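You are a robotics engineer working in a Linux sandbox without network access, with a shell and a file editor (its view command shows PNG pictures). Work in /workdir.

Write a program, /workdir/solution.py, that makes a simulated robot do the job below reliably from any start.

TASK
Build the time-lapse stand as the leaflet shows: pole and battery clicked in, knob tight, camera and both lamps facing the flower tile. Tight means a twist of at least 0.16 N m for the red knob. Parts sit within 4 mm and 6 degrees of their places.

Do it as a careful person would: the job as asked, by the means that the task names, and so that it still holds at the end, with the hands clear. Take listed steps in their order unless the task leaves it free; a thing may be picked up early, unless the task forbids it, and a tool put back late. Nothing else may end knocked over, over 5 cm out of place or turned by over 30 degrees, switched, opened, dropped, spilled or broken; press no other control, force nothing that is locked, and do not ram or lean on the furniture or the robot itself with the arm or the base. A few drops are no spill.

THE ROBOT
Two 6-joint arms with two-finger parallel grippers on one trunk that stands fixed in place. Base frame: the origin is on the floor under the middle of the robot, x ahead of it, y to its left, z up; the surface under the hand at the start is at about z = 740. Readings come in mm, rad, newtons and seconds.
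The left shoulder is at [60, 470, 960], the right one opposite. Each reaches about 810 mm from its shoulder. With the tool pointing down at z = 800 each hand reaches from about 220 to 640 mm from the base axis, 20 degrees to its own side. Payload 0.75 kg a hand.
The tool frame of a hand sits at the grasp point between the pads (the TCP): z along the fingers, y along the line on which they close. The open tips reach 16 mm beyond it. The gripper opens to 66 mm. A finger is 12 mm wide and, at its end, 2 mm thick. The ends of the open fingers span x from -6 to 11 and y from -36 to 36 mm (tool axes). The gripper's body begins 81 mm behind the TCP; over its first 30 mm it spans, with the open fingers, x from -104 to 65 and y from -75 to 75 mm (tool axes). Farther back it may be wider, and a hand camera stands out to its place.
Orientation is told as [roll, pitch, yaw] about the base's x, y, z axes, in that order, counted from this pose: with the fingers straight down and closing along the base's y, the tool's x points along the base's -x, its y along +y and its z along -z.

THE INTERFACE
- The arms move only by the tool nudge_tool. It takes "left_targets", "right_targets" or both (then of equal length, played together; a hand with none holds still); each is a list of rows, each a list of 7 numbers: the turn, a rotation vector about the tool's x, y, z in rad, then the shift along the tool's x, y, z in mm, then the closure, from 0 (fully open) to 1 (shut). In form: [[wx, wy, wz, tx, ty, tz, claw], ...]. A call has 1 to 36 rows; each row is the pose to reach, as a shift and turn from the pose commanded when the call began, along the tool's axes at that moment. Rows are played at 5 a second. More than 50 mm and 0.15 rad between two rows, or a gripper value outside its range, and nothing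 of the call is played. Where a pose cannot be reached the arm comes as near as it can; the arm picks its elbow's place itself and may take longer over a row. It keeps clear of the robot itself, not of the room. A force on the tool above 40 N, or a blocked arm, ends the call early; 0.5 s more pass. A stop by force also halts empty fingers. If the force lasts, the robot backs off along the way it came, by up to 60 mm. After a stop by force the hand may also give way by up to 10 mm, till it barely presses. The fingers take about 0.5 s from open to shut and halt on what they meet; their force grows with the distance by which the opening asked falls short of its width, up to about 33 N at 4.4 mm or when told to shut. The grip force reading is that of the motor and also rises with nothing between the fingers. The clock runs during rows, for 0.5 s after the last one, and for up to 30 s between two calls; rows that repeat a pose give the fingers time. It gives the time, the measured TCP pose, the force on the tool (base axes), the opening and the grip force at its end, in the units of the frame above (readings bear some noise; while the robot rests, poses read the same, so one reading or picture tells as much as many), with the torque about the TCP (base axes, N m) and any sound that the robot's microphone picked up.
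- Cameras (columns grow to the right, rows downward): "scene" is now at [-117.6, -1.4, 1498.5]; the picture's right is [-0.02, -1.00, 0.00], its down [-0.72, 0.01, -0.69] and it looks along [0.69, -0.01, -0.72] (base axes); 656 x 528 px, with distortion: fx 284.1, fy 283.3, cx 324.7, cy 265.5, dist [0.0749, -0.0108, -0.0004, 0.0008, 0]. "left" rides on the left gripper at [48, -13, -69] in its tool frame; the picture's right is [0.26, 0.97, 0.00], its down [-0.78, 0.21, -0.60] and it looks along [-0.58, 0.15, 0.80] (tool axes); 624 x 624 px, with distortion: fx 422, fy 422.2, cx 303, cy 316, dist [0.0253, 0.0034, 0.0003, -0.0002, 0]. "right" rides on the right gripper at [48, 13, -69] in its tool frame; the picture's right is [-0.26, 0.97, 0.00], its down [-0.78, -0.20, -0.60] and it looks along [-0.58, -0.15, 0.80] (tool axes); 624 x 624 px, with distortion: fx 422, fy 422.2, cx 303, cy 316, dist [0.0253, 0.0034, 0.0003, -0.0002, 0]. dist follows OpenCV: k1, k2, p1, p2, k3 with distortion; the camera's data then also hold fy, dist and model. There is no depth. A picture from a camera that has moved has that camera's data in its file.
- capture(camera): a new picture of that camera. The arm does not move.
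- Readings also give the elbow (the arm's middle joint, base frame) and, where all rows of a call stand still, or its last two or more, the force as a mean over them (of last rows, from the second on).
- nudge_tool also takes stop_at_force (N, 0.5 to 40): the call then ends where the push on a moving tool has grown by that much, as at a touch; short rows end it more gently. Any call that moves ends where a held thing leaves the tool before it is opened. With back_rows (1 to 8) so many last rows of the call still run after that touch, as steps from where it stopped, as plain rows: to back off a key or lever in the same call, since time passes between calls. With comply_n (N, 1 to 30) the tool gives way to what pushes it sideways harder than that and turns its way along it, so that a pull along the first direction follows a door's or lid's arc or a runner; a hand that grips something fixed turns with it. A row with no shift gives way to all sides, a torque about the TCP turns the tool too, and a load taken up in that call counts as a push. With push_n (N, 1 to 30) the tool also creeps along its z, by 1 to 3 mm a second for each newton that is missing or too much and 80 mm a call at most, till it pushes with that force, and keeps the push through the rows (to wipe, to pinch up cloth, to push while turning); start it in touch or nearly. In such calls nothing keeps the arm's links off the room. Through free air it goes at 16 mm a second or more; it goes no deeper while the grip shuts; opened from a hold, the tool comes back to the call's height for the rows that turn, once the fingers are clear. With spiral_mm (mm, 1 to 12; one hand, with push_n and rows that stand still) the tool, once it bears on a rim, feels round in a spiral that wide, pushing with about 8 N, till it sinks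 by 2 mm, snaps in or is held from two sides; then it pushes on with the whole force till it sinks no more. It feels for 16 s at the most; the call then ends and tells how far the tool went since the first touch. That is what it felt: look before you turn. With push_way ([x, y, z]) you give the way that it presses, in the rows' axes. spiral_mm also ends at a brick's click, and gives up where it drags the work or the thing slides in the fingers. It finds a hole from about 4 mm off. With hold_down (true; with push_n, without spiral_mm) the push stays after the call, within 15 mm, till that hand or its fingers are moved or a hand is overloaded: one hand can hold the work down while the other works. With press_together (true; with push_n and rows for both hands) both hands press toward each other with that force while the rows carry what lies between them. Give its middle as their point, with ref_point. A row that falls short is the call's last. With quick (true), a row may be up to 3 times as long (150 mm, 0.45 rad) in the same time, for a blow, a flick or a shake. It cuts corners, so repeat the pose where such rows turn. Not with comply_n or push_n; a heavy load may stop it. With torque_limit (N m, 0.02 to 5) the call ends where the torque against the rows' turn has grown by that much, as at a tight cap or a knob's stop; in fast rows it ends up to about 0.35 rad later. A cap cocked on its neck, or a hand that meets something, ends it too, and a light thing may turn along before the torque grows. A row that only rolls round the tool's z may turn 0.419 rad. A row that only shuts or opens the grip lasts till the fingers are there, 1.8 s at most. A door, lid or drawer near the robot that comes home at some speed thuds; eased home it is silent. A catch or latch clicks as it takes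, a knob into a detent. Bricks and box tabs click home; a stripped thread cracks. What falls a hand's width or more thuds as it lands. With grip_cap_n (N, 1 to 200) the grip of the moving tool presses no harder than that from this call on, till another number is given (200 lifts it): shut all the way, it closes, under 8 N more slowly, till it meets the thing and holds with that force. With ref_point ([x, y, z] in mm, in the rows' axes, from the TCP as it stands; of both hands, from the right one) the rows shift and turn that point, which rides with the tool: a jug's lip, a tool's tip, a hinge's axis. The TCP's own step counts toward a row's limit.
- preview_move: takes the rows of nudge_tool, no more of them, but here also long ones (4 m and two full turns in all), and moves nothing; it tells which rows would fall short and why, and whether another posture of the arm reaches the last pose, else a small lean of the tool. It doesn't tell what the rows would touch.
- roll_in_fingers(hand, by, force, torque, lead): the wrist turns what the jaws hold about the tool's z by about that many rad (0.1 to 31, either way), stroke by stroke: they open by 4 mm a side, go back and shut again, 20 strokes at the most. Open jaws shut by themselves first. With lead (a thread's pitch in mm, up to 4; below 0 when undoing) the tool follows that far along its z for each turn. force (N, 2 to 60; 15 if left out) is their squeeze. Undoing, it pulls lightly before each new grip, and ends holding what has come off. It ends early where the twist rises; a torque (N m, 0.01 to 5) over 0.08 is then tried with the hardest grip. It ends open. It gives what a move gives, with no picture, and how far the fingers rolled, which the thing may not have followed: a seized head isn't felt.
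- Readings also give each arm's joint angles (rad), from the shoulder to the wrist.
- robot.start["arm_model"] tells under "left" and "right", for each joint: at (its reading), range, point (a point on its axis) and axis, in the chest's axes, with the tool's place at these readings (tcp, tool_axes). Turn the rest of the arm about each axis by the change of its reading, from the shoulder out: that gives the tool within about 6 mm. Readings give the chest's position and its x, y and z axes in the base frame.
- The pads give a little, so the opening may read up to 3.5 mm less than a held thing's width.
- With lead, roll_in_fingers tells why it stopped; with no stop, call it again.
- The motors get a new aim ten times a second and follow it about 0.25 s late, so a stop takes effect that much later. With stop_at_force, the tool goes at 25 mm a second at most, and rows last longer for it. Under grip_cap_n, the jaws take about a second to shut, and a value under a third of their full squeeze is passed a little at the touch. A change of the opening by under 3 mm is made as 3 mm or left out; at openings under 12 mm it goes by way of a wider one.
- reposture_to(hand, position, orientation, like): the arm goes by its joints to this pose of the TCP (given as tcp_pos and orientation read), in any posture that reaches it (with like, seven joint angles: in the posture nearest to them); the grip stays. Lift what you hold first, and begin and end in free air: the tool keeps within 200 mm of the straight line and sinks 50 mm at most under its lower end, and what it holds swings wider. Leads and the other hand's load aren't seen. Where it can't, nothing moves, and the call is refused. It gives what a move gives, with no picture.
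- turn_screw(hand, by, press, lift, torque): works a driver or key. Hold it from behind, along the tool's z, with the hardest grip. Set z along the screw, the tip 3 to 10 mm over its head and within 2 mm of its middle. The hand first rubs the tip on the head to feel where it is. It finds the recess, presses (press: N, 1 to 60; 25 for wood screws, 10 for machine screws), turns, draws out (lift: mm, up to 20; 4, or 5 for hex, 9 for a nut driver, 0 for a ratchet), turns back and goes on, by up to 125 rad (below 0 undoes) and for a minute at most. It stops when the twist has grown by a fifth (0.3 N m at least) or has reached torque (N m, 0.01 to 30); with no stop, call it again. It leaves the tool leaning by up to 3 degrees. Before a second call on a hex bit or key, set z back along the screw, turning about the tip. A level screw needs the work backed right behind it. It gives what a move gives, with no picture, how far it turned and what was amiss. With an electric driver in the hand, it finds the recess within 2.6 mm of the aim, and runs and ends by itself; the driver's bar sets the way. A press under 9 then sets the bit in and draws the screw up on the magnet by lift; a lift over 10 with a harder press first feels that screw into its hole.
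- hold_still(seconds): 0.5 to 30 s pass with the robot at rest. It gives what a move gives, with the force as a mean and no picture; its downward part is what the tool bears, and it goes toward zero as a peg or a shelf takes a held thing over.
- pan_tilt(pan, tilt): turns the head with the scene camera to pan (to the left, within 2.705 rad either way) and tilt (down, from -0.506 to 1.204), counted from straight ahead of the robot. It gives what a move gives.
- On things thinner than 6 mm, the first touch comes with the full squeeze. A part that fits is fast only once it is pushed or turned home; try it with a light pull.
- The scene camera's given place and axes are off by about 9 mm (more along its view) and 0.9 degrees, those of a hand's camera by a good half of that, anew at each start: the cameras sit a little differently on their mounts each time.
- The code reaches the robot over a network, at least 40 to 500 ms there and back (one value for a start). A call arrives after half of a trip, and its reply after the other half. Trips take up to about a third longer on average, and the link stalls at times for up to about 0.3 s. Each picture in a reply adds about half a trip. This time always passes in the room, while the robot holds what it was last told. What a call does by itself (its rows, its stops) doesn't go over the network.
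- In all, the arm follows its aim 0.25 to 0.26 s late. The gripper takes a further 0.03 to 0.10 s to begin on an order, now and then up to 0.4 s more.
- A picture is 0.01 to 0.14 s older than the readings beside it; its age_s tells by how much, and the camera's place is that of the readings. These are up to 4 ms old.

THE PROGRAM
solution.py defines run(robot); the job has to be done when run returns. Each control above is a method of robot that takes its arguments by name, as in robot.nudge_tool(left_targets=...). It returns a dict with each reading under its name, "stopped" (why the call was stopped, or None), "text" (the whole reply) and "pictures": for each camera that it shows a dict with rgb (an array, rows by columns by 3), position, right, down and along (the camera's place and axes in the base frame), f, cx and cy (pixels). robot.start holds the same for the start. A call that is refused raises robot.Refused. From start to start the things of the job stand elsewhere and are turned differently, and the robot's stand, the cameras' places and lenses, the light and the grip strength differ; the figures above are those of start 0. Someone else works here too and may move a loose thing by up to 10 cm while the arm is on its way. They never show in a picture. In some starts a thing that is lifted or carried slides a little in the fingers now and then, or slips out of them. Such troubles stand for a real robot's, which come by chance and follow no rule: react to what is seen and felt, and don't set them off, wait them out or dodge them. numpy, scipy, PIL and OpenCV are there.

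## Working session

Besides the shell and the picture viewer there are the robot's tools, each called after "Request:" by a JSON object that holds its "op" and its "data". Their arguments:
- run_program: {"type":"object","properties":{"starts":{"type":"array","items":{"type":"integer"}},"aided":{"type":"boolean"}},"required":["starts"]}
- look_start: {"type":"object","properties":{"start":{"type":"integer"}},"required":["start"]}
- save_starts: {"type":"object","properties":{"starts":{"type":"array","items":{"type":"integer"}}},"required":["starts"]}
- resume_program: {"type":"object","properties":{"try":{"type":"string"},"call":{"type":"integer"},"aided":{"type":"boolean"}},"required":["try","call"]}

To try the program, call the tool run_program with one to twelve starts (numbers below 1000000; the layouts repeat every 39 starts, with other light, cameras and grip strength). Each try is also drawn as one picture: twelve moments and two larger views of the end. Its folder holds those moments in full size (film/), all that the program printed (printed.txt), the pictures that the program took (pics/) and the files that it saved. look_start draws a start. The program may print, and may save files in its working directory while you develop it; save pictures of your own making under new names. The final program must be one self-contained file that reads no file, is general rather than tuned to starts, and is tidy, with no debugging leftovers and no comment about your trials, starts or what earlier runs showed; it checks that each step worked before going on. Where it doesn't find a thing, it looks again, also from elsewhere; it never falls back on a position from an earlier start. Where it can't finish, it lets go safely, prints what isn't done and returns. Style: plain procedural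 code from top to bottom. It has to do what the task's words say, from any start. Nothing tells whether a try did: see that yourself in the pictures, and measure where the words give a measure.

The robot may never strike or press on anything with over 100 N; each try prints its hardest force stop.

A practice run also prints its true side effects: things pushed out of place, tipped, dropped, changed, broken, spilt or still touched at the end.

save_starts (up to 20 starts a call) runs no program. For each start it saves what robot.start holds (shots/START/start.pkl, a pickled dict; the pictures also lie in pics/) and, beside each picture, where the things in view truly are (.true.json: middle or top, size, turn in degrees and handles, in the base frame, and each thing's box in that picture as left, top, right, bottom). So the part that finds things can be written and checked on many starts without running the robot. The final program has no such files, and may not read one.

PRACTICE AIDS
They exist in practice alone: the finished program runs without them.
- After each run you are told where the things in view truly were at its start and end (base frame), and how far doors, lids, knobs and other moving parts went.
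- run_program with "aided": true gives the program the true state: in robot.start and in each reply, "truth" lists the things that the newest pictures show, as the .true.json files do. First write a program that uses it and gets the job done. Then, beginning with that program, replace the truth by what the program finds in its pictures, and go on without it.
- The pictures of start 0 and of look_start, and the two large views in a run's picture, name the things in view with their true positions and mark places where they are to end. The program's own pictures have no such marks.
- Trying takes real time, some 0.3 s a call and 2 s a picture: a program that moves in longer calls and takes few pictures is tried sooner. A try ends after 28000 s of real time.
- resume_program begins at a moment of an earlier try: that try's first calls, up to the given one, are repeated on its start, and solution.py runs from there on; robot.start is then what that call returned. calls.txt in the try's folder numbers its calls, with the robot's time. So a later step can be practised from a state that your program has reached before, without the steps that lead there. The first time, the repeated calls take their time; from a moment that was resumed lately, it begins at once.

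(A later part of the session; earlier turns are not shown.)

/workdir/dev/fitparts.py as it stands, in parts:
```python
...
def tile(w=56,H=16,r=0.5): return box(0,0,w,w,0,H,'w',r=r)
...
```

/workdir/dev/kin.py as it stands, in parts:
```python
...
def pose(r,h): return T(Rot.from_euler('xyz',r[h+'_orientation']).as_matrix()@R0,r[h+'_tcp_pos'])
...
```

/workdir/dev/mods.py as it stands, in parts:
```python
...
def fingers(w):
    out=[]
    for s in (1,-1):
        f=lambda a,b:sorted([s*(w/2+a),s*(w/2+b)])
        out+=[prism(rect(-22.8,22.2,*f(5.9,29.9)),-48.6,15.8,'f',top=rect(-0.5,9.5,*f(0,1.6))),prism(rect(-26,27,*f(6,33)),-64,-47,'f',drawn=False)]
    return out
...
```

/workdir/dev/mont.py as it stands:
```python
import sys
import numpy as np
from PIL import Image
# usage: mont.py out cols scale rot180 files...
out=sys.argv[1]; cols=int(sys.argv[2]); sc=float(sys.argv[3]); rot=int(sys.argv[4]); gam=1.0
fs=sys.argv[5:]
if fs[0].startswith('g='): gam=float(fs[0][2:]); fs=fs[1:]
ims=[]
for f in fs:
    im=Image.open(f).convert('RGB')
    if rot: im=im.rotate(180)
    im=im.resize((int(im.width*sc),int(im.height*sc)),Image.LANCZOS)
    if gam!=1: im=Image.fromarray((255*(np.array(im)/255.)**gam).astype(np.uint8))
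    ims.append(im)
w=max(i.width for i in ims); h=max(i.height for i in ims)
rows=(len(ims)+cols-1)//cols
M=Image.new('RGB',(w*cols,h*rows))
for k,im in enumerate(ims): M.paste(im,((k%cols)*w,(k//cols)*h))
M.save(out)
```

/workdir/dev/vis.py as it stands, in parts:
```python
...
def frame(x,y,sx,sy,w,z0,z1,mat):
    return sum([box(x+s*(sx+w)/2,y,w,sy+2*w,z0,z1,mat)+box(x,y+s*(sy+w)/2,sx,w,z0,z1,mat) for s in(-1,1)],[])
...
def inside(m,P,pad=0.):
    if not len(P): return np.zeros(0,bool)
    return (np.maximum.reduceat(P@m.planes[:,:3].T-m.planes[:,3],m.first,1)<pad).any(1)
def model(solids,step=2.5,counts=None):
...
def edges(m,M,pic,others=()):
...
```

View /tmp/a.png

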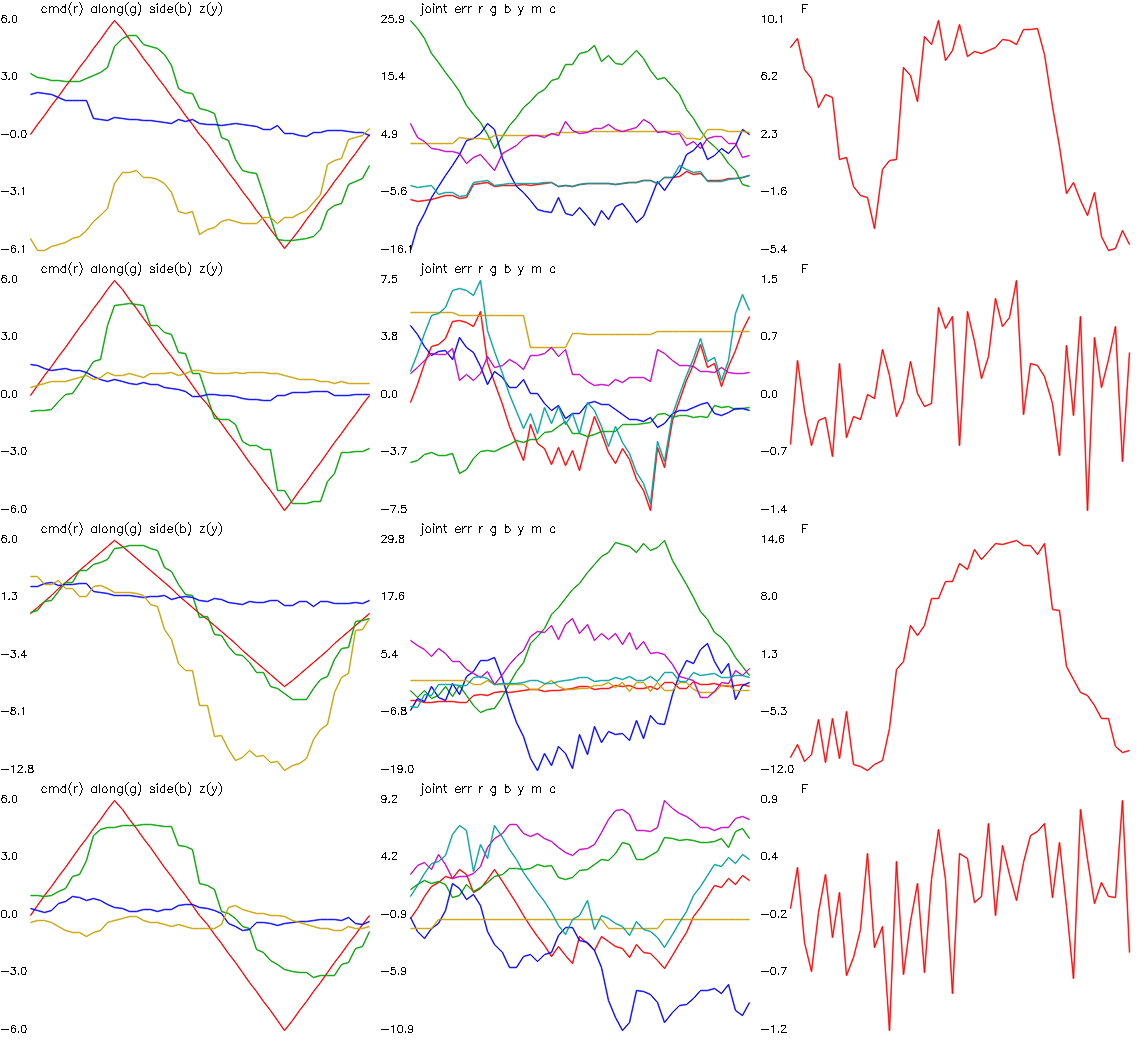

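```bash
mkdir -p /workdir/src; cd /workdir/src
cat > 10_geometry.py <<'E'
"""Builds the time-lapse stand in the order of the leaflet.

The hand cameras find each thing by its colour and measure it by fitting the edges of a shape model.
A planner chooses arms, grasps and, where one grasp will not do, places to put a part down in between.
Lengths are in mm and angles in rad. A pose is a 4 x 4 matrix.
"""
from types import SimpleNamespace

import cv2
import numpy as np
from scipy.optimize import least_squares
from scipy.spatial.transform import Rotation

TABLE = 740.0
X, Y, Z = np.eye(3)
EYE = np.eye(4)
job = SimpleNamespace()


class Trouble(Exception):
    """A step that could not be carried out."""


# ---------------------------------------------------------------- geometry

def shift(p):
    p = np.asarray(p, float)
    M = np.tile(EYE, p.shape[:-1] + (1, 1))
    M[..., :3, 3] = p
    return M


def turn(axis, angle=1.0):
    v = np.asarray(axis, float) * np.asarray(angle, float)[..., None]
    M = np.tile(EYE, v.shape[:-1] + (1, 1))
    M[..., :3, :3] = Rotation.from_rotvec(v.reshape(-1, 3)).as_matrix().reshape(v.shape[:-1] + (3, 3))
    return M


def inv(M):
    N = M.copy()
    N[..., :3, :3] = M[..., :3, :3].swapaxes(-1, -2)
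    N[..., :3, 3:] = -N[..., :3, :3] @ M[..., :3, 3:]
    return N


def apply(M, P):
    if np.ndim(P) == 1:
        return M[..., :3, :3] @ P + M[..., :3, 3]
    return P @ M[..., :3, :3].swapaxes(-1, -2) + M[..., None, :3, 3]


def norm(v):
    return np.linalg.norm(v, axis=-1)


def unit(v):
    return v / np.maximum(norm(v), 1e-9)[..., None]


def rotvec(M):
    return Rotation.from_matrix(M[..., :3, :3].reshape(-1, 3, 3)).as_rotvec().reshape(M.shape[:-2] + (3,))


def twist(x, centre=np.zeros(3)):
    """The motion that turns by x[:3] about centre and shifts by x[3:]."""
    return shift(centre + x[..., 3:]) @ turn(x[..., :3]) @ shift(-centre)


def untwist(M, centre=np.zeros(3)):
    return np.concatenate([rotvec(M), apply(M, centre) - centre], -1)


def between(A, B, count):
    """Poses on the straight way from A to B, without A."""
    x = untwist(B @ inv(A), A[:3, 3])
    return twist(np.linspace(0, 1, count + 1)[1:, None] * x, A[:3, 3]) @ A


def heading(M):
    return np.arctan2(M[..., 1, 0], M[..., 0, 0])


def tilt(M):
    return np.arccos(np.clip(M[..., 2, 2], -1, 1))


def grid(*axes):
    return np.stack(np.meshgrid(*axes, indexing='ij'), -1).reshape(-1, len(axes))


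def some(items, count):
    """At most count of the items, evenly spread."""
    return items[np.linspace(0, len(items) - 1, min(count, len(items))).astype(int)]


E
cat > 20_shapes.py <<'E'
# ---------------------------------------------------------------- shape models

def prism(outline, z0, z1, colour, top=None, at=EYE, radius=0.0, smooth=False, solid=True, drawn=True):
    """A convex solid, as a list of one. radius rounds its edges; one that is not solid is a hole or a print."""
    rings = apply(at, np.array([np.c_[outline, [z0] * len(outline)],
                                np.c_[outline if top is None else top, [z1] * len(outline)]], float))
    sides = unit(np.cross(np.roll(rings[0], -1, 0) - rings[0], rings[1] - rings[0]))
    normals = np.r_[sides, [-at[:3, 2], at[:3, 2]]]
    planes = np.c_[normals, (normals * np.r_[rings[0], rings[:, 0]]).sum(1)]
    return [SimpleNamespace(rings=rings, planes=planes, colour=colour, radius=radius, smooth=smooth, solid=solid,
                            drawn=drawn)]


def rectangle(x0, x1, y0, y1):
    y0, y1 = sorted((y0, y1))
    return [(x0, y0), (x1, y0), (x1, y1), (x0, y1)]


def box(x, y, length, width, z0, z1, colour, **more):
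    return prism(rectangle(x - length / 2, x + length / 2, y - width / 2, y + width / 2), z0, z1, colour, **more)


def socket(x, y, length, width, wall, z0, z1, colour):
    return [solid for side in (-1, 1) for solid in
            box(x + side * (length + wall) / 2, y, wall, width + 2 * wall, z0, z1, colour)
            + box(x, y + side * (width + wall) / 2, length, wall, z0, z1, colour)]


def cylinder(x, y, r, z0, z1, colour, sides=24, **more):
    a = (np.arange(sides) + 0.5) * 2 * np.pi / sides
    return prism(np.c_[x + r * np.cos(a), y + r * np.sin(a)], z0, z1, colour, smooth=sides > 8, **more)


def outside(shape, P):
    """How far points lie outside a shape, at least; negative inside."""
    return np.maximum.reduceat(P @ shape.planes[:, :3].T - shape.planes[:, 3], shape.first, -1).min(-1)


def hidden(shape, eye, P, pad=0.0):
    """Whether the shape stands between the eye and each point."""
    towards = (P - eye) @ shape.planes[:, :3].T
    t = (shape.planes[:, 3] + pad - shape.planes[:, :3] @ eye) / np.where(np.abs(towards) < 1e-9, 1e-9, towards)
    enters = np.maximum.reduceat(np.where(towards < 0, t, 0), shape.first, 1)
    leaves = np.minimum.reduceat(np.where(towards >= 0, t, 1), shape.first, 1)
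    return (np.maximum(enters, 0) < np.minimum(leaves, 1)).any(1)


def edge_points(solid, step):
    """Rows of point, direction, both face normals, rounding, smoothness and solidity along a solid's edges."""
    N = solid.planes[:, :3]
    k = len(N) - 2
    core = solid.rings - solid.radius * np.array(
        [[np.linalg.solve(N[[(j - 1) % k, j, k + end]], np.ones(3)) for j in range(k)] for end in (0, 1)])
    rows = []
    for j in range(k):
        for a, b, n1, n2, smooth in ((core[0, j], core[0, (j + 1) % k], N[j], N[k], False),
                                     (core[1, j], core[1, (j + 1) % k], N[j], N[k + 1], False),
                                     (core[0, j], core[1, j], N[(j - 1) % k], N[j], solid.smooth)):
            length = norm(b - a)
            count = round(length / step / (1 if length < 80 else 1.6)) or int(solid.smooth and not smooth)
            rows += [np.r_[a + (i + 0.5) / count * (b - a), (b - a) / length, n1 if solid.solid else -n1, n2,
                           solid.radius, smooth, solid.solid] for i in range(count)]
    return rows


def make_shape(solids, step=2.5):
    """Joins solids into a shape: its planes, points on its edges and coloured points on its faces."""
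    full = [s for s in solids if s.solid]
    shape = SimpleNamespace(planes=np.vstack([s.planes for s in full]),
                            first=np.cumsum([0] + [len(s.planes) for s in full[:-1]]),
                            corners=np.vstack([s.rings.reshape(-1, 3) for s in full]))
    shape.middle = (shape.corners.min(0) + shape.corners.max(0)) / 2
    shape.half = shape.corners.max(0) - shape.middle

    rows = np.array([row for s in solids if s.drawn for row in edge_points(s, step)])
    n1, n2, radius = rows[:, 6:9], rows[:, 9:12], rows[:, 12]
    cosine = (n1 * n2).sum(1)
    sharp = rows[:, :3] + (radius / (1 + cosine))[:, None] * (n1 + n2)
    a, b, c = [outside(shape, sharp + 0.12 * (u * n1 + v * n2)) < 0 for u, v in ((1, -1), (-1, 1), (1, 1))]
    square = np.abs(cosine) < 0.1
    hollow = square & c & (a ^ b) & (radius == 0)
    n1[hollow & a] *= -1
    n2[hollow & b] *= -1
    keep = (rows[:, 14] == 0) | hollow | ~np.where(square, a | b | c, c)
    shape.points, shape.along, shape.n1, shape.n2 = np.split(rows[keep, :12], 4, 1)
    shape.radius, shape.smooth, shape.hollow = radius[keep], rows[keep, 13] > 0, hollow[keep]

    spacing = max(2.0, norm(shape.half) / 14)
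    cells = shape.middle + grid(*[np.arange(-h + min(1.5, h), h, spacing) for h in shape.half])
    shape.filling, shape.colours = np.zeros((0, 3)), np.zeros(0, int)
    for s in full:
        P = np.r_[cells, s.rings.mean((0, 1))[None]]
        P = P[(P @ s.planes[:, :3].T - s.planes[:, 3]).max(1) < -1]
        shape.filling = np.r_[shape.filling, P]
        shape.colours = np.r_[shape.colours, [s.colour] * len(P)].astype(int)
    return shape


DARK, METAL, ORANGE, RED, GREEN, WHITE, WOOD, TOP = range(8)
LAMP_HEAD = shift([0, -9.5, 91]) @ turn(X, 0.44)
LOBES = np.arange(6) * np.pi / 3
SHAPES = {
    'base': make_shape(
        box(0, 0, 250, 190, 0, 20, DARK, radius=4) + socket(0, -40, 57.3, 57.3, 4.75, 20, 24, METAL)
        + socket(102, -40, 18.5, 18.5, 4.8, 20, 38, METAL) + socket(-102, -40, 18.5, 18.5, 4.8, 20, 38, METAL)
        + socket(0, 65, 26.5, 26.5, 4.8, 20, 46, METAL) + socket(78, 65, 56.5, 26.5, 4.8, 20, 32, ORANGE), 3),
    'lamp board': make_shape(
        box(0, 0, 190, 240, 0, 6, WOOD) + socket(-45, 70, 27, 27, 4, 6, 20, WOOD)
        + socket(50, 68, 19, 19, 4, 6, 20, WOOD) + socket(50, -12, 19, 19, 4, 6, 20, WOOD), 3),
    'boom board': make_shape(
        box(0, 0, 200, 240, 0, 6, WOOD) + box(26, 70, 10, 40, 6, 17, WOOD) + box(64, 70, 10, 40, 6, 17, WOOD), 3),
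    'battery': make_shape(box(0, 0, 56, 26, 0, 36, ORANGE, radius=2), 2),
    'tile': make_shape(box(0, 0, 56, 56, 0, 16, WHITE), 2),
    'lamp': make_shape(
        box(0, 0, 18, 18, 0, 82.3, DARK, radius=1.2) + box(0, 0, 44, 13.7, -16, 16, DARK, radius=2, at=LAMP_HEAD)),
    'pole': make_shape(
        box(0, 0, 26, 26, 0, 140, METAL, radius=0.8) + box(0, 0, 16, 16, 137, 163.5, METAL, radius=0.8)
        + cylinder(0, 0, 3.6, 162, 174, METAL, sides=12)),
    'boom': make_shape(
        socket(0, 0, 16.7, 16.7, 7.7, 0, 24, DARK) + prism(rectangle(-11, 11, -81, -9.5), 0, 16, DARK, radius=1)
        + prism(rectangle(-11, 11, 9.5, 66), 0, 9.7, DARK, radius=1) + socket(0, -105, 56.9, 40.9, 4.8, 0, 12, DARK)
        + box(0, -105, 56.9, 40.9, 0, 4.3, DARK) + cylinder(0, -105, 13.4, 4.29, 4.3, DARK, sides=8, solid=False)
        + cylinder(0, 52, 4, 9, 38, METAL, sides=12)),
    'knob': make_shape(
        cylinder(0, 0, 9.3, 0, 12, RED, sides=16) + cylinder(0, 0, 15.8, 11.3, 24.7, RED, radius=1)
        + [s for a in LOBES for s in cylinder(13.7 * np.cos(a), 13.7 * np.sin(a), 5.8, 11.3, 24.7, RED, sides=12,
                                              radius=1)], 2),
    'camera': make_shape(box(0, 0, 56, 40, 10, 36, GREEN, radius=3) + cylinder(0, 0, 10.5, 0, 11, DARK), 2),
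    'weight': make_shape(
        cylinder(0, 0, 19, 0, 20, METAL, sides=32) + cylinder(0, 0, 4.6, 19.99, 20, METAL, sides=12, solid=False), 2),
}
FINGER_SHAPES = {}


def finger_shape(opening):
    """Both fingers in the tool's frame."""
    half = round(opening * 2) / 4
    if half not in FINGER_SHAPES:
        FINGER_SHAPES[half] = make_shape([solid for s in (1, -1) for solid in prism(
            rectangle(-22.8, 22.2, s * (half + 5.9), s * (half + 29.9)), -48.6, 15.8, DARK,
            top=rectangle(-0.5, 9.5, s * half, s * (half + 1.6))) + prism(
            rectangle(-26, 27, s * (half + 6), s * (half + 33)), -64, -44, DARK, drawn=False)], 1.5)
    return FINGER_SHAPES[half]


E
cat > 30_arms.py <<'E'
# ---------------------------------------------------------------- the arms

UPPER_ARM, UPPER_OFFSET, FOREARM, HAND = np.hypot(300, 59.55), np.arctan2(59.55, 300), 300.0, 199.7
LOWEST = np.array([-1.9, -1.2, UPPER_OFFSET + 0.3, -2.3, 0.25, -2.95])
HIGHEST = np.array([1.9, 1.17, 2.85, 2.3, 2.12, 2.95])
# Friction leaves a joint at SAG + PLAY from its command after moving down its range, at SAG - PLAY after moving up.
SAG = np.array([0, 11, -3, 0, 3, 0]) * 1e-3
PLAY = np.array([1.5, 11, 4, 2, 1, 1]) * 1e-3
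# Spread of the joints' zero points, the shoulder's pose and the hand's pose.
CALIBRATION_SPREAD = np.r_[[0.012] * 3, [0.044] * 3, [0.005] * 3, 8, 5, 1.5, [0.005] * 3, [1.5] * 3]
OPEN = 66.0


def read_tool(name):
    turned = Rotation.from_euler('xyz', job.reading[name + '_orientation']).as_rotvec()
    return shift(job.reading[name + '_tcp_pos']) @ turn(turned) @ turn(Y, np.pi)


def camera_pose(picture):
    M = shift(picture['position'])
    M[:3, :3] = Rotation.from_matrix(np.array([picture['right'], picture['down'], picture['along']]).T).as_matrix()
    return M


def make_arm(name, side):
    arm = SimpleNamespace(name=name, side=side, shoulder=np.array([60, 470 * side, 960.0]), errors=np.zeros(18),
                          held=None, grip=None, claw=0.0, way=np.zeros(6), sightings=[])
    arm.camera = inv(read_tool(name)) @ camera_pose(job.reading['pictures'][name])
    take_reading(arm)
    arm.command, arm.aim = read_tool(name), arm.q
    arm.rest = solve(arm, shift([250, 420 * side, 1080]) @ turn(Z, -0.25 * side) @ turn(Y, np.pi))[0]
    return arm


def chain(arm, q):
    """The elbow's place and the tool's pose as the motors tell them."""
    upper = shift(arm.shoulder) @ turn(Z, q[..., 0]) @ turn(Y, q[..., 1]) @ shift([59.55, 0, 300])
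    wrist = upper @ turn(Y, q[..., 2]) @ shift(FOREARM * Z) @ turn(Z, q[..., 3]) @ turn(Y, q[..., 4])
    return upper[..., :3, 3], wrist @ turn(Z, q[..., 5]) @ shift(HAND * Z)


def joints_for(arm, M):
    """The joint angles at which the motors tell the pose M, with the wrist bent forwards."""
    w = M[..., :3, 3] - HAND * M[..., :3, 2] - arm.shoulder
    waist = np.arctan2(w[..., 1], w[..., 0])
    bend = np.arccos(np.clip((norm(w) ** 2 - UPPER_ARM ** 2 - FOREARM ** 2) / (2 * UPPER_ARM * FOREARM), -1, 1))
    lean = (np.arctan2(norm(w[..., :2]), w[..., 2])
            - np.arctan2(FOREARM * np.sin(bend), UPPER_ARM + FOREARM * np.cos(bend)))
    W = turn(Y, -lean - bend) @ turn(Z, -waist) @ M
    return np.stack([waist, lean - UPPER_OFFSET, bend + UPPER_OFFSET, np.arctan2(W[..., 1, 2], W[..., 0, 2]),
                     tilt(W), np.arctan2(W[..., 2, 1], -W[..., 2, 0])], -1)


def tool_pose(arm, q=None, errors=None):
    """Where the tool truly is at these joint readings, by the arm's calibration."""
    errors = arm.errors if errors is None else errors
    told = chain(arm, (arm.q if q is None else q) + errors[:6])[1]
    return twist(errors[6:12], arm.shoulder) @ told @ twist(errors[12:])


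def solve(arm, M):
    """The joint readings that put the tool truly at M, and how far they keep from their limits."""
    q = joints_for(arm, inv(twist(arm.errors[6:12], arm.shoulder)) @ M @ inv(twist(arm.errors[12:]))) - arm.errors[:6]
    return q, np.minimum(q - LOWEST, HIGHEST - q).min(-1)


def take_reading(arm):
    arm.q = joints_for(arm, read_tool(arm.name))
    arm.opening = job.reading[arm.name + '_width']
    arm.force = np.array(job.reading[arm.name + '_wrist_force'])


def note(reading):
    job.reading = reading
    for arm in job.arms:
        take_reading(arm)


def send(arm, commands, **options):
    """Plays commanded poses as they are. Returns why the robot stopped early, or None."""
    for start in range(0, len(commands), 36):
        part = commands[start:start + 36]
        rows = np.c_[untwist(inv(arm.command) @ part), [arm.claw] * len(part)]
        note(job.robot.nudge_tool(**{arm.name + '_targets': rows.tolist()}, **options))
        arm.command = part[-1]
        if job.reading['stopped']:
            start_afresh(arm)
            return job.reading['stopped']
    return None


def start_afresh(arm):
    """After a stop the robot takes the measured pose as the commanded one."""
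    arm.command, arm.aim, arm.way = read_tool(arm.name), arm.q, np.zeros(6)


def play(arm, path, step=35.0, **options):
    """Moves through joint readings, at most step mm a row, and commands each joint ahead by its friction."""
    commands = []
    for goal in path:
        start = arm.aim
        way = np.clip(arm.way + (goal - start) / 0.002, -1, 1)
        last = commands[-1] if commands else arm.command
        for count in range(1, 400):
            u = np.linspace(0, 1, count + 1)[1:, None]
            ways = np.clip(arm.way + u * (goal - start) / 0.002, -1, 1)
            poses = chain(arm, start + u * (goal - start) - SAG + ways * PLAY)[1]
            moves = untwist(inv(np.r_[last[None], poses[:-1]]) @ poses)
            smooth = norm(np.diff(chain(arm, start + np.r_[[[0]], u] * (goal - start))[1][:, :3, 3], axis=0))
            if (norm(moves[:, :3]).max() < 0.14 and norm(moves[:, 3:]).max() < 48 and smooth.max() <= step
                    and np.abs(goal - start).max() < 0.15 * count):
                break
        commands += list(poses)
        arm.aim, arm.way = goal, way
    return send(arm, np.array(commands), **options)


def glide(arm, M, step=15.0, **options):
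    """Moves the tool to M on a straight line, keeping the trim that settling has found."""
    start = arm.goal
    x = untwist(M @ inv(start), start[:3, 3])
    count = int(max(norm(x[3:]) / step, norm(x[:3]) / (0.006 * step))) + 1
    path, margin = solve(arm, between(start, M, count))
    if margin.min() < -0.12:
        raise Trouble('the %s arm cannot follow a straight line there' % arm.name)
    trim = arm.aim - solve(arm, start)[0]
    arm.goal = M
    return play(arm, path + trim, step * 1.5, **options)


def settle(arm, M, across=0.6, upright=2.0, point=np.zeros(3), tries=7):
    """Trims the command till a point of the tool is where M puts it. Returns the miss that is left."""
    glide(arm, M)
    for attempt in range(tries + 1):
        now = tool_pose(arm)
        miss = untwist(M @ inv(now), apply(now, point))
        if attempt == tries or norm(miss[3:5]) < across and abs(miss[5]) < upright and norm(miss[:3]) < across / 60:
            return miss
        if abs(miss[5]) < 0.7 * upright:
            miss[5] = 0
        miss *= min(1.0, 10 / max(norm(miss[3:]), 1e-9))
        play(arm, [arm.aim + 0.85 * (solve(arm, twist(miss, apply(now, point)) @ now)[0] - arm.q)])


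def set_opening(arm, opening, **options):
    arm.claw = float(np.clip(1 - opening / OPEN, 0, 1))
    return send(arm, arm.command[None], **options)


E
cd ..; cat > dev/build.py <<'E'
import glob
def build(out='/workdir/dev/sol.py'):
    s=''.join(open(f).read() for f in sorted(glob.glob('/workdir/src/*.py')))
    open(out,'w').write(s.rstrip()+'\n'); return s
if __name__=='__main__': build()
E
python dev/build.py; cd dev; time python -c "
from sol import *
for k,s in SHAPES.items(): print(k,len(s.points),len(s.planes),len(s.filling),s.middle.round(1),(2*s.half).round(1))
import time; t=time.time(); finger_shape(66); print(time.time()-t)
"
```

```text
base 1560 126 780 [ 0.  0. 23.] [250. 190.  46.]
lamp board 896 78 419 [ 0.  0. 10.] [190. 240.  20.]
boom board 536 18 402 [0.  0.  8.5] [200. 240.  17.]
battery 212 6 2941 [ 0.  0. 18.] [56. 26. 36.]
tile 256 6 1806 [0. 0. 8.] [56. 56. 16.]
lamp 264 12 420 [ 0.  -6.8 54.2] [ 44.   31.5 108.4]
pole 340 26 373 [ 0.  0. 87.] [ 26.  26. 174.]
boom 1016 80 171 [  0.  -32.1  19. ] [ 66.5 196.2  38. ]
knob 500 128 1528 [ 0.  -0.  12.4] [38.6 34.9 24.7]
camera 352 32 2662 [ 0.  0. 18.] [56. 40. 36.]
weight 472 34 2233 [ 0.  0. 10.] [37.8 37.8 20. ]
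0.008473873138427734
real	0m0.651s
user	0m0.814s
sys	0m0.065s
```

```bash
cd /workdir/src; df -h /workdir | tail -1; du -sh ../runs; cat ../runs/008_start21/pics/006_left.json; echo; head -12 ../runs/008_start21/calls.txt | cut -c1-200
cat > 40_paths.py <<'E'
# ---------------------------------------------------------------- free space

HAND_BODY = np.r_[
    np.c_[grid([-22, 22], np.linspace(-75, 75, 9), [-82, -108]), [4] * 36],
    np.c_[grid([-102, -80, -60, -40], [-23, 0, 23], [-92, -135]), [4] * 24],
    np.c_[grid([-15, 15], [-20, 0, 20], [-78]), [3] * 6],
    [[0, 0, z, 38] for z in (-130, -165, -200)]]
HAND_CAMERA = np.c_[grid([43, 64], [-14, 0, 14], [-61, -84]), [3] * 12]
FINGER_SKIN = np.array([(-0.5 - 22.3 * u + a * (10 + 35 * u), 5.9 * u + b * (1.6 + 22.4 * u), 15.8 - 64.4 * u, 2 * u)
                        for u in (0, 0.08, 0.17, 0.28, 0.42, 0.6, 0.8, 1) for a in (0, 0.5, 1) for b in (0, 1)]
                       + [(x, y, -64, 2) for x in (-26, 27) for y in (6, 33)])


def hand_balls(arm, opening):
    """Balls (x, y, z, radius) that cover the hand, in the tool's frame."""
    finger = FINGER_SKIN + [0, opening / 2, 0, 0]
    return np.r_[finger, finger * [1, -1, 1, 1], HAND_BODY, HAND_CAMERA - [0, 13 * arm.side, 0, 0]]


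def limb_points(arm, q, tools):
    """Points along the forearm and the outer half of the upper arm."""
    elbow, wrist = chain(arm, q)[0], apply(tools, -HAND * Z)
    return np.stack([wrist + u * (elbow - wrist) for u in (0.2, 0.35, 0.5, 0.67, 0.83, 1)]
                    + [elbow + u * (arm.shoulder - elbow) for u in (0.25, 0.5)], -2)


def room_left(P, radii, ignore=()):
    """For each set of balls, the least distance to the table, the room and the known things."""
    x, y, z = np.moveaxis(P, -1, 0)
    free = np.minimum.reduce([z - TABLE, np.maximum(x - 185, z - 845), 650 - np.abs(y), 860 - x]) - radii
    radii = np.broadcast_to(radii, free.shape)
    for thing in job.things:
        if thing.pose is None or thing in ignore:
            continue
        near = z - radii < apply(thing.pose, thing.shape.corners)[:, 2].max() + 30
        local = apply(inv(thing.pose), P[near])
        gap = norm(np.maximum(np.abs(local - thing.shape.middle) - thing.shape.half, 0))
        close = gap - radii[near] < 30
        gap[close] = np.maximum(outside(thing.shape, local[close]), np.where(gap[close] > 0, gap[close], -99))
        free[near] = np.minimum(free[near], gap - radii[near])
    return np.minimum(free.min(-1), 30)


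def clearance(arm, q, opening, ignore=(), load=None):
    """How far the arm, and the points of a load in the tool's frame, keep from everything at each of the joints q."""
    tools, balls = tool_pose(arm, q), hand_balls(arm, opening)
    if load is not None:
        balls = np.r_[balls, np.c_[load, np.zeros(len(load))]]
    hand, limbs = apply(tools, balls[:, :3]), limb_points(arm, q, tools)
    P, radii = np.concatenate([hand, limbs], 1), np.r_[balls[:, 3], [42] * limbs.shape[1]]
    free = room_left(P, radii, ignore)
    plain = balls[:, 3] < 10
    own = norm(hand[:, plain, None] - limbs[:, None, 1:3]).min((1, 2)) - 32
    stand = np.maximum(norm(hand[..., :2] - arm.shoulder[:2]) - 110, hand[..., 2] - 1030).min(1)
    return np.minimum.reduce([free, 2 * own, stand])


def apart(arm, q, other):
    """The distance between this arm at each of the joints q and the other arm where it stands."""
    def balls(a, joints):
        tools = tool_pose(a, joints)
        hand = np.array([[0, 0, -15.0], [0, 45, -80], [0, -45, -80], [-65, 0, -115], [30, 0, -85], [0, 0, -170]])
        return np.concatenate([apply(tools, hand), limb_points(a, joints, tools)], -2)
    return norm(balls(arm, q)[:, :, None] - balls(other, other.q)).min((1, 2)) - 110


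def other_arm(arm):
    return job.arms[arm is job.arms[0]]


def load_points(arm):
    if arm.held is None:
        return None
    return apply(arm.grip, np.r_[some(arm.held.shape.points, 70), some(arm.held.shape.corners, 24)])


def free_at(arm, q):
    """The clearance of the arm as it is, with what it holds, at each of the joints q."""
    return np.minimum(clearance(arm, q, arm.opening, [arm.held], load_points(arm)), apart(arm, q, other_arm(arm)))


def raised(arm, q):
    """Postures above q that can serve as way points."""
    M = tool_pose(arm, q)
    inward = unit((arm.shoulder - M[:3, 3]) * [1, 1, 0])
    moves = [up * Z + back * inward for up, back in ((40, 0), (90, 0), (90, 50), (160, 30), (230, 90))]
    above, margin = solve(arm, shift(moves + [-70 * M[:3, 2]]) @ M)
    return [q] + list(above[margin > -0.02])


def route(arm, goal):
    """A short way through joint readings to the goal that keeps clear of everything."""
    ends = np.array([arm.q, goal])
    end_points, end_room = tool_pose(arm, ends)[:, :3, 3], free_at(arm, ends)
    weights = np.array([450, 450, 350, 130, 180, 110])
    known = {}

    def spare(a, b):
        key = tuple(np.r_[a, b])
        if key not in known:
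            q = np.linspace(a, b, int(norm((b - a) * weights) / 14) + 2)
            from_ends = norm(tool_pose(arm, q)[:, None, :3, 3] - end_points)
            known[key] = (free_at(arm, q) - np.minimum((end_room + 0.25 * from_ends).min(1), 28)).min()
        return known[key]

    high = np.r_[(arm.q[0] + goal[0]) / 2, arm.rest[1:5], goal[5]]
    ways = [[arm.q, a] + via + [b, goal] for a in raised(arm, arm.q) for b in raised(arm, goal)
            for via in ([], [high], [arm.rest])]
    best, most = None, -12
    for way in sorted(ways, key=lambda w: norm(np.diff(w, axis=0) * weights).sum()):
        least = 0
        for a, b in zip(way, way[1:]):
            if least > most:
                least = min(least, spare(a, b))
        if least > most:
            best, most = way, least
        if most > -2:
            break
    if best is None:
        raise Trouble('no free way for the %s arm' % arm.name)
    return [b for a, b in zip(best, best[1:]) if np.abs(b - a).max() > 1e-9] or [goal]


def travel(arm, goal):
    """Takes the arm through free air to these joint readings."""
    other = other_arm(arm)
    if apart(arm, np.linspace(arm.q, goal, 12), other).min() < 40 and np.abs(other.q - other.rest).max() > 0.1:
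        park(other)
    way = route(arm, goal)
    arm.goal = tool_pose(arm, goal)
    stopped = play(arm, way, 28 if arm.held else 40)
    if stopped:
        arm.goal = tool_pose(arm)
        raise Trouble('the %s arm was stopped on its way: %s' % (arm.name, stopped))


def park(arm):
    if np.abs(arm.q - arm.rest).max() > 0.1:
        arm.goal = tool_pose(arm, arm.rest)
        play(arm, route(arm, arm.rest), 40)


E
cat > 50_vision.py <<'E'
# ---------------------------------------------------------------- measuring in pictures

def make_view(arm, picture):
    """A picture without lens distortion, with what the arm was doing when it was taken."""
    K = np.array([[picture['f'], 0, picture['cx']], [0, picture['fy'], picture['cy']], [0, 0, 1]])
    maps = cv2.initUndistortRectifyMap(K, np.array(picture['dist']), None, K, picture['rgb'].shape[1::-1], cv2.CV_32F)
    image = cv2.remap(picture['rgb'].astype(np.float32), *maps, cv2.INTER_LINEAR, borderMode=cv2.BORDER_REPLICATE)
    view = SimpleNamespace(arm=arm, K=K, image=cv2.GaussianBlur(image, (0, 0), 0.5), opening=arm.opening, maps={},
                           q=joints_for(arm, camera_pose(picture) @ inv(arm.camera)))
    locate_view(view)
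    return view


def locate_view(view):
    """Places the view by the arm's readings. Its slack is the covariance of that place, as a twist about pivot."""
    view.pose = tool_pose(view.arm, view.q) @ view.arm.mount
    view.pivot, view.slack = view.pose[:3, 3], np.diag(np.repeat(view.arm.doubt, 3) ** 2)


def snapshot(arm):
    view = make_view(arm, job.robot.capture(camera=arm.name)['pictures'][arm.name])
    arm.q = view.q
    return view


def project(view, C):
    """Pixels of points in the camera's frame."""
    return C[..., :2] / np.maximum(C[..., 2:], 1.0) * np.diag(view.K)[:2] + view.K[:2, 2]


def in_picture(view, pixels, border=4):
    return ((pixels > border) & (pixels < np.array(view.image.shape[1::-1]) - border - 1)).all(-1)


def sample(image, pixels):
    flat = pixels.astype(np.float32).reshape(len(pixels), -1, 2)
    values = [cv2.remap(image, part, None, cv2.INTER_LINEAR, borderMode=cv2.BORDER_REPLICATE)
              for part in np.split(flat, range(30000, len(flat), 30000))]
    return np.concatenate(values).reshape(pixels.shape[:-1] + image.shape[2:])


def blockers(view, ignore):
    """The shapes that may hide something in this view, with their poses in the camera's frame."""
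    return [(finger_shape(view.opening), inv(view.arm.mount))] + [
        (t.shape, inv(view.pose) @ t.pose) for t in job.things if t.pose is not None and t not in ignore]


def unhidden(C, shapes):
    """Which points in the camera's frame none of the shapes hides."""
    seen = np.ones(len(C), bool)
    for shape, M in shapes:
        middle, reach = apply(M, shape.middle), norm(shape.half)
        near = seen & (norm(np.cross(unit(C), middle)) < reach) & (norm(C) > norm(middle) - reach)
        if near.any():
            seen[near] = ~hidden(shape, inv(M)[:3, 3], apply(inv(M), C[near] - 4 * unit(C[near])), 0.7)
    return seen


def visible_edges(shape, M, view, shapes):
    """Points, directions and weights of the edges of a shape that show when it is at M in the camera's frame."""
    eye = inv(M)[:3, 3]
    ray = unit(eye - shape.points)
    front1, front2 = (shape.n1 * ray).sum(1) > 0, (shape.n2 * ray).sum(1) > 0
    outline = front1 != front2
    out, side = unit(shape.n1 + shape.n2), unit(np.cross(shape.along, ray))
    side *= np.sign((side * out).sum(1))[:, None]
    P = shape.points + shape.radius[:, None] * np.where(outline[:, None], side, out)
    C = apply(M, P)
    shown = front1 & front2 & ~shape.smooth | outline & ~shape.hollow
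    i = np.flatnonzero(shown & (C[:, 2] > 15) & in_picture(view, project(view, C))
                       & (np.abs((ray * shape.along).sum(1)) < 0.97))
    i = i[~hidden(shape, eye, P[i] + (0.25 + 0.45 * shape.radius[i, None]) * out[i])]
    i = i[unhidden(C[i], shapes)]
    weights = np.where(outline, 1, np.where(shape.radius > 1.1, 0.1, 0.6)) * np.where(shape.hollow, 0.3, 1)
    return P[i], shape.along[i], weights[i]


def edge_candidates(view, pixels, along, reach):
    """Offsets and strengths of the picture's edges across each pixel, and the directions across."""
    across = along[:, ::-1] * [1, -1]
    offsets = np.arange(-reach - 1, reach + 1.01, 0.5)
    profile = sample(view.image, pixels[:, None, None] + offsets[:, None, None] * across[:, None, None]
                     + np.array([[-1.5], [0], [1.5]]) * along[:, None, None]).mean(2)
    step = np.sqrt(((profile[:, 4:] - profile[:, :-4]) ** 2).mean(2))
    before, here, after = step[:, :-2], step[:, 1:-1], step[:, 2:]
    fine = np.clip(0.25 * (before - after) / np.minimum(before - 2 * here + after, -1e-6), -0.5, 0.5)
    step = step * 8 / np.sqrt((profile[:, 4:] + profile[:, :-4]).mean(2) / 2 + 8)
    size = step[:, 1:-1]
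    strength = size ** 2 / (size ** 2 + 25) * np.sqrt(size / np.maximum(step.max(1, keepdims=True), 1e-6))
    return offsets[3:-3] + fine, strength * ((here >= before) & (here > after)), across


def moved_pivot(covariance, offset):
    A = np.eye(6)
    A[3:, :3] = np.cross(np.eye(3), offset).T
    return A @ covariance @ A.T


def fit(shape, start, views, spread, ignore=(), blurs=(5, 3, 2, 1.2, 0.8), only_fingers=False):
    """Moves a shape from the pose start till its edges lie on those in the views.

    spread is how far it may be off, as a turn and a shift along the room's axes. Each view may be off by its slack.
    Gives the pose, the share of edges that were found (score), and for each view the pose that suits it best.
    """
    centre = apply(start, shape.middle)
    prior = np.diag(1 / np.array(spread, float) ** 2)
    x = np.zeros(6)
    parts = [SimpleNamespace(view=v, x=np.zeros(6), shapes=[] if only_fingers else blockers(v, ignore), score=0.0,
                             tie=np.linalg.inv(moved_pivot(v.slack, centre - v.pivot))) for v in views]
    for blur in blurs:
        for p in parts:
            M = twist(p.x, centre) @ start
            local = inv(p.view.pose) @ M
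            P, along, p.weights = visible_edges(shape, local, p.view, p.shapes)
            p.information = np.zeros((6, 6))
            if len(P) < 8:
                p.weights = p.weights[:0]
                continue
            C = apply(local, P)
            pixels = project(p.view, C)
            along = unit(project(p.view, apply(local, P + 0.3 * along)) - pixels)
            p.offsets, p.strength, across = edge_candidates(p.view, pixels, along, int(2.5 * blur + 1.5))
            push = p.view.K[0, 0] / C[:, 2:] * np.c_[across, -(across * C[:, :2]).sum(1) / C[:, 2]]
            push = push @ p.view.pose[:3, :3].T
            p.J = np.c_[np.cross(apply(M, P) - apply(M, shape.middle), push), push]
            p.offsets += (p.J @ p.x)[:, None]
        used = [p for p in parts if len(p.weights)]
        for _ in range(4):
            A, b = prior.copy(), np.zeros(6)
            for p in used:
                match = p.strength * np.exp(-0.5 * ((p.offsets - (p.J @ p.x)[:, None]) / blur) ** 2)
                total = match.sum(1)
                weights = 0.3 / blur ** 2 * p.weights * total / (total + 0.15)
                p.information = p.J.T @ (weights[:, None] * p.J)
                p.pull = p.J.T @ (weights * (match * p.offsets).sum(1) / (total + 1e-9))
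                p.covariance = np.linalg.inv(p.information + p.tie)
                p.score = p.weights @ np.minimum(1.5 * match.max(1), 1) / p.weights.sum()
                A += p.tie @ p.covariance @ p.information
                b += p.tie @ p.covariance @ p.pull
            x = np.linalg.solve(A, b)
            for p in parts:
                p.x = p.covariance @ (p.pull + p.tie @ x) if len(p.weights) else x
    for p in parts:
        p.pose, p.amount = twist(p.x, centre) @ start, p.weights.sum()
    amount = sum(p.amount for p in parts)
    return SimpleNamespace(pose=twist(x, centre) @ start, covariance=np.linalg.inv(A), parts=parts, amount=amount,
                           centre=centre + x[3:], score=sum(p.score * p.amount for p in parts) / (amount + 1e-9))


def edge_map(view, blur):
    """For twelve directions, how near each pixel is to an edge of that direction."""
    if blur not in view.maps:
        image = cv2.GaussianBlur(np.sqrt(view.image + 8) * 16, (0, 0), 0.8)
        gx, gy = cv2.Sobel(image, cv2.CV_32F, 1, 0) / 4, cv2.Sobel(image, cv2.CV_32F, 0, 1) / 4
        xx, xy, yy = (gx * gx).mean(2), (gx * gy).mean(2), (gy * gy).mean(2)
        angle, strength = 0.5 * np.arctan2(2 * xy, xx - yy), (xx + yy) / (xx + yy + 25)
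        disc = cv2.getStructuringElement(cv2.MORPH_ELLIPSE, (2 * blur + 1, 2 * blur + 1))
        layers = [cv2.GaussianBlur(cv2.dilate(strength * np.cos(angle - k * np.pi / 12) ** 16, disc), (0, 0),
                                   blur / 2 + 0.3) for k in range(12)]
        view.maps[blur] = np.array([layer - 0.7 * cv2.blur(layer, (41, 41)) for layer in layers], np.float16)
    return view.maps[blur]


def edge_match(view, P, along, poses, blur=4):
    """How well edge points lie on the picture's edges at each of many poses in the camera's frame."""
    pixels = project(view, apply(poses, P))
    way = project(view, apply(poses, P + along)) - pixels
    layer = np.round(np.arctan2(way[..., 0], -way[..., 1]) * 12 / np.pi).astype(int) % 12
    inside = in_picture(view, pixels, 0)
    u, v = np.moveaxis(np.round(pixels).astype(int), -1, 0) * inside
    return (edge_map(view, blur)[layer, v, u] * inside).mean(-1, dtype=float)


def sharp_edges(shape, M, view, shapes, count=120):
    P, along, weights = visible_edges(shape, M, view, shapes)
    chosen = some(np.flatnonzero(weights > 0.4), count)
    return P[chosen], along[chosen]


def find_mount(arm, views):
    """Measures how the camera sits on the hand, from the edges of the open fingers."""
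    shape, start = finger_shape(OPEN), inv(arm.camera)
    fixed = [SimpleNamespace(**{**vars(v), 'pose': EYE, 'pivot': np.zeros(3), 'slack': 1e-9 * np.eye(6)})
             for v in views]
    poses = shift(grid(*[np.arange(-12, 12.1, 1.5)] * 2, np.arange(-21, 22, 3))) @ start
    match = sum(edge_match(v, *sharp_edges(shape, start, v, []), poses) for v in views)
    fits = [fit(shape, poses[i], fixed, [0.002] * 3 + [6] * 3, only_fingers=True) for i in np.argsort(-match)[:3]]
    best = max(fits, key=lambda f: f.score)
    arm.mount = inv(best.pose)
    return best.score


def viewpoints(arm, target, distance, lowest=0.8):
    """Joint readings from which the camera has the target in plain sight, and the directions in which it looks."""
    count = 900
    around, spin = job.random.uniform(-np.pi, np.pi, (2, count))
    down = np.arcsin(job.random.uniform(np.sin(lowest), 1, count))
    cameras = (shift(target) @ turn(Z, around) @ turn(Y, np.pi / 2 + down) @ turn(Z, spin)
               @ shift(-distance * Z) @ turn(X, -0.13))
    tools = cameras @ inv(arm.mount)
    q, margin = solve(arm, tools)
    keep = np.flatnonzero((margin > 0.06) & (tools[:, 2, 2] < -0.3) & (np.abs(q[:, 3]) < 1.7) & (q[:, 4] > 0.4))
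    keep = keep[clearance(arm, q[keep], arm.opening, [arm.held], load_points(arm)) > 22]
    return q[keep], unit(target - cameras[keep, :3, 3])


E
cd ..; python - <<'E'
import re
s=open('src/30_arms.py').read()
s=s.replace("""held=None, grip=None, claw=0.0, way=np.zeros(6), sightings=[])
    arm.camera = inv(read_tool(name)) @ camera_pose(job.reading['pictures'][name])
    take_reading(arm)
    arm.command, arm.aim = read_tool(name), arm.q
""","""held=None, grip=None, claw=0.0, sightings=[], doubt=(0.05, 8.0))
    arm.mount = arm.camera = inv(read_tool(name)) @ camera_pose(job.reading['pictures'][name])
    take_reading(arm)
    start_afresh(arm)
""").replace("arm.command, arm.aim, arm.way = read_tool(arm.name), arm.q, np.zeros(6)","arm.command, arm.goal, arm.aim, arm.way = read_tool(arm.name), tool_pose(arm), arm.q, np.zeros(6)")
open('src/30_arms.py','w').write(s)
E
```

```text
/dev/vda        252G  2.1G   80G   3% /
483M	../runs
{"position": [474.9, 457.4, 1127.1], "right": [-0.088, 0.965, -0.2471], "down": [-0.289, 0.2126, 0.9335], "along": [0.9533, 0.1534, 0.2601], "f": 422.0, "cx": 303.0, "cy": 316.0, "fy": 422.2, "dist": [0.0253, 0.0034, 0.0003, -0.0002, 0], "model": "radial", "age_s": 0.043}
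1 2.2 s nudge_tool
2 3.8 s nudge_tool
3 6.7 s nudge_tool
4 7.9 s nudge_tool
5 8.2 s capture
6 9.7 s nudge_tool
7 10.1 s capture
8 11.6 s nudge_tool
9 11.9 s capture
10 13.5 s nudge_tool
11 13.9 s capture
12 15.6 s nudge_tool
```

```bash
cd /workdir; python - <<'E'
s=open('src/40_paths.py').read()
s=s.replace("""    free = np.minimum.reduce([z - TABLE, np.maximum(x - 185, z - 845), 650 - np.abs(y), 860 - x]) - radii
""","""    free = np.minimum.reduce([z - job.floor, np.maximum(x - 185, z - 845), np.maximum(job.back - x, z - 1030),
                              np.maximum(650 - np.abs(y), z - 1000), 860 - x]) - radii
""")
open('src/40_paths.py','w').write(s)
E
python dev/build.py
cat > solution.py <<'E'
import sys; sys.path.insert(0,'/workdir/dev')
from sol import *
import json
def run(robot):
    job.robot, job.reading, job.random, job.things = robot, robot.start, np.random.default_rng(0), []
    job.floor, job.back = 925, 610
    job.arms = [make_arm('left',1), make_arm('right',-1)]
    log=[]; T={}
    def shot(arm,tag):
        c=robot.capture(camera=arm.name); p=c['pictures'][arm.name]
        for t in c['truth']:
            if t not in T.setdefault(t['name'],[]): T[t['name']].append(t)
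        log.append(dict(arm=arm.name,tag=tag,pos=list(map(float,p['position']))))
    def look(arm,target,dist,seen,tag,lowest=0.9):
        q,d=viewpoints(arm,np.array(target,float),dist,lowest)
        if not len(q): print('none',tag); return
        s=-0.1*np.abs(q-arm.q).max(1)
        if tag=='base': s=s+np.min([norm((q-a)*[2,2,2,1,1,.5]) for a,b in seen]+[np.full(len(q),3)],0)
        elif seen: s=s+np.min([norm(d-b) for a,b in seen],0)
        else: s=s-2*d[:,2]
        i=s.argmax(); travel(arm,q[i]); seen.append((q[i],d[i])); shot(arm,tag)
    for arm in job.arms: park(arm)
    for arm in job.arms:
        shot(arm,'rest')
        seen=[]; look(arm,[490,20*arm.side,740],450,seen,'middle')
        b=np.array(T['stand base'][0]['centre']) if 'stand base' in T else np.array([480,0,760])
        for k in range(6): look(arm,b,[300,350][k%2],seen,'base',0.75)
        seen=[]
        for k in range(3): look(arm,[470,270*arm.side,745],400,seen,'side')
        look(arm,[630,270*arm.side,745],380,[],'far')
        look(arm,[360,270*arm.side,745],380,[],'near')
        M=shift([330,200*arm.side,1100])@turn(Z,-0.3*arm.side)@turn(Y,np.pi-0.3)
        travel(arm,solve(arm,M)[0]); shot(arm,'leaflet')
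        park(arm)
    json.dump(dict(log=log,truth=T),open('log.json','w'))
E
```

```text
(no output)
```

Request:
{"op": "run_program", "data": {"starts": [12], "aided": true}}

```text
start 12: the program ran to its end; ended at 135 s after 62 calls; force stops 0; side effects: none; picture: runs/012_start12/film.png
truly, at the start (base frame, mm): stand base middle [526.0, -55.0, 763.0], turned -20.0 degrees; flower tile middle [395.0, -404.0, 754.0], turned -68.0 degrees; camera boom middle [438.0, -261.0, 765.0], turned -85.0 degrees; counterweight middle [393.0, 274.0, 756.0], turned 92.0 degrees; little camera middle [543.0, -419.0, 761.0], turned 114.0 degrees; little lamp middle [527.0, 122.0, 755.0], turned 82.0 degrees; little lamp middle [552.0, 188.0, 752.0], turned 90.0 degrees; orange battery middle [448.0, 245.0, 764.0], turned -90.0 degrees; square pole middle [528.0, 245.0, 833.0], turned -90.0 degrees; red knob middle [356.0, 179.0, 758.0], turned -58.0 degrees; boom and camera board middle [440.0, -313.0, 748.0], turned -85.0 degrees
truly, at the end (base frame, mm): stand base middle [526.0, -55.0, 763.0], turned -20.0 degrees; flower tile middle [395.0, -404.0, 754.0], turned -68.0 degrees; camera boom middle [438.0, -261.0, 765.0], turned -85.0 degrees; counterweight middle [393.0, 274.0, 756.0], turned 92.0 degrees; little camera middle [543.0, -419.0, 761.0], turned 114.0 degrees; little lamp middle [527.0, 122.0, 755.0], turned 82.0 degrees; little lamp middle [552.0, 188.0, 752.0], turned 90.0 degrees; orange battery middle [448.0, 245.0, 764.0], turned -90.0 degrees; square pole middle [528.0, 245.0, 833.0], turned -90.0 degrees; red knob middle [356.0, 179.0, 758.0], turned -58.0 degrees; boom and camera board middle [440.0, -313.0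, 748.0], turned -85.0 degrees
```

```bash
cd /workdir; cat runs/012_start12/printed.txt; python dev/mont.py /tmp/a.png 7 0.36 1 g=0.7 $(ls runs/012_start12/pics/*.png | grep -v 000_)
```

```text
(no output)
```

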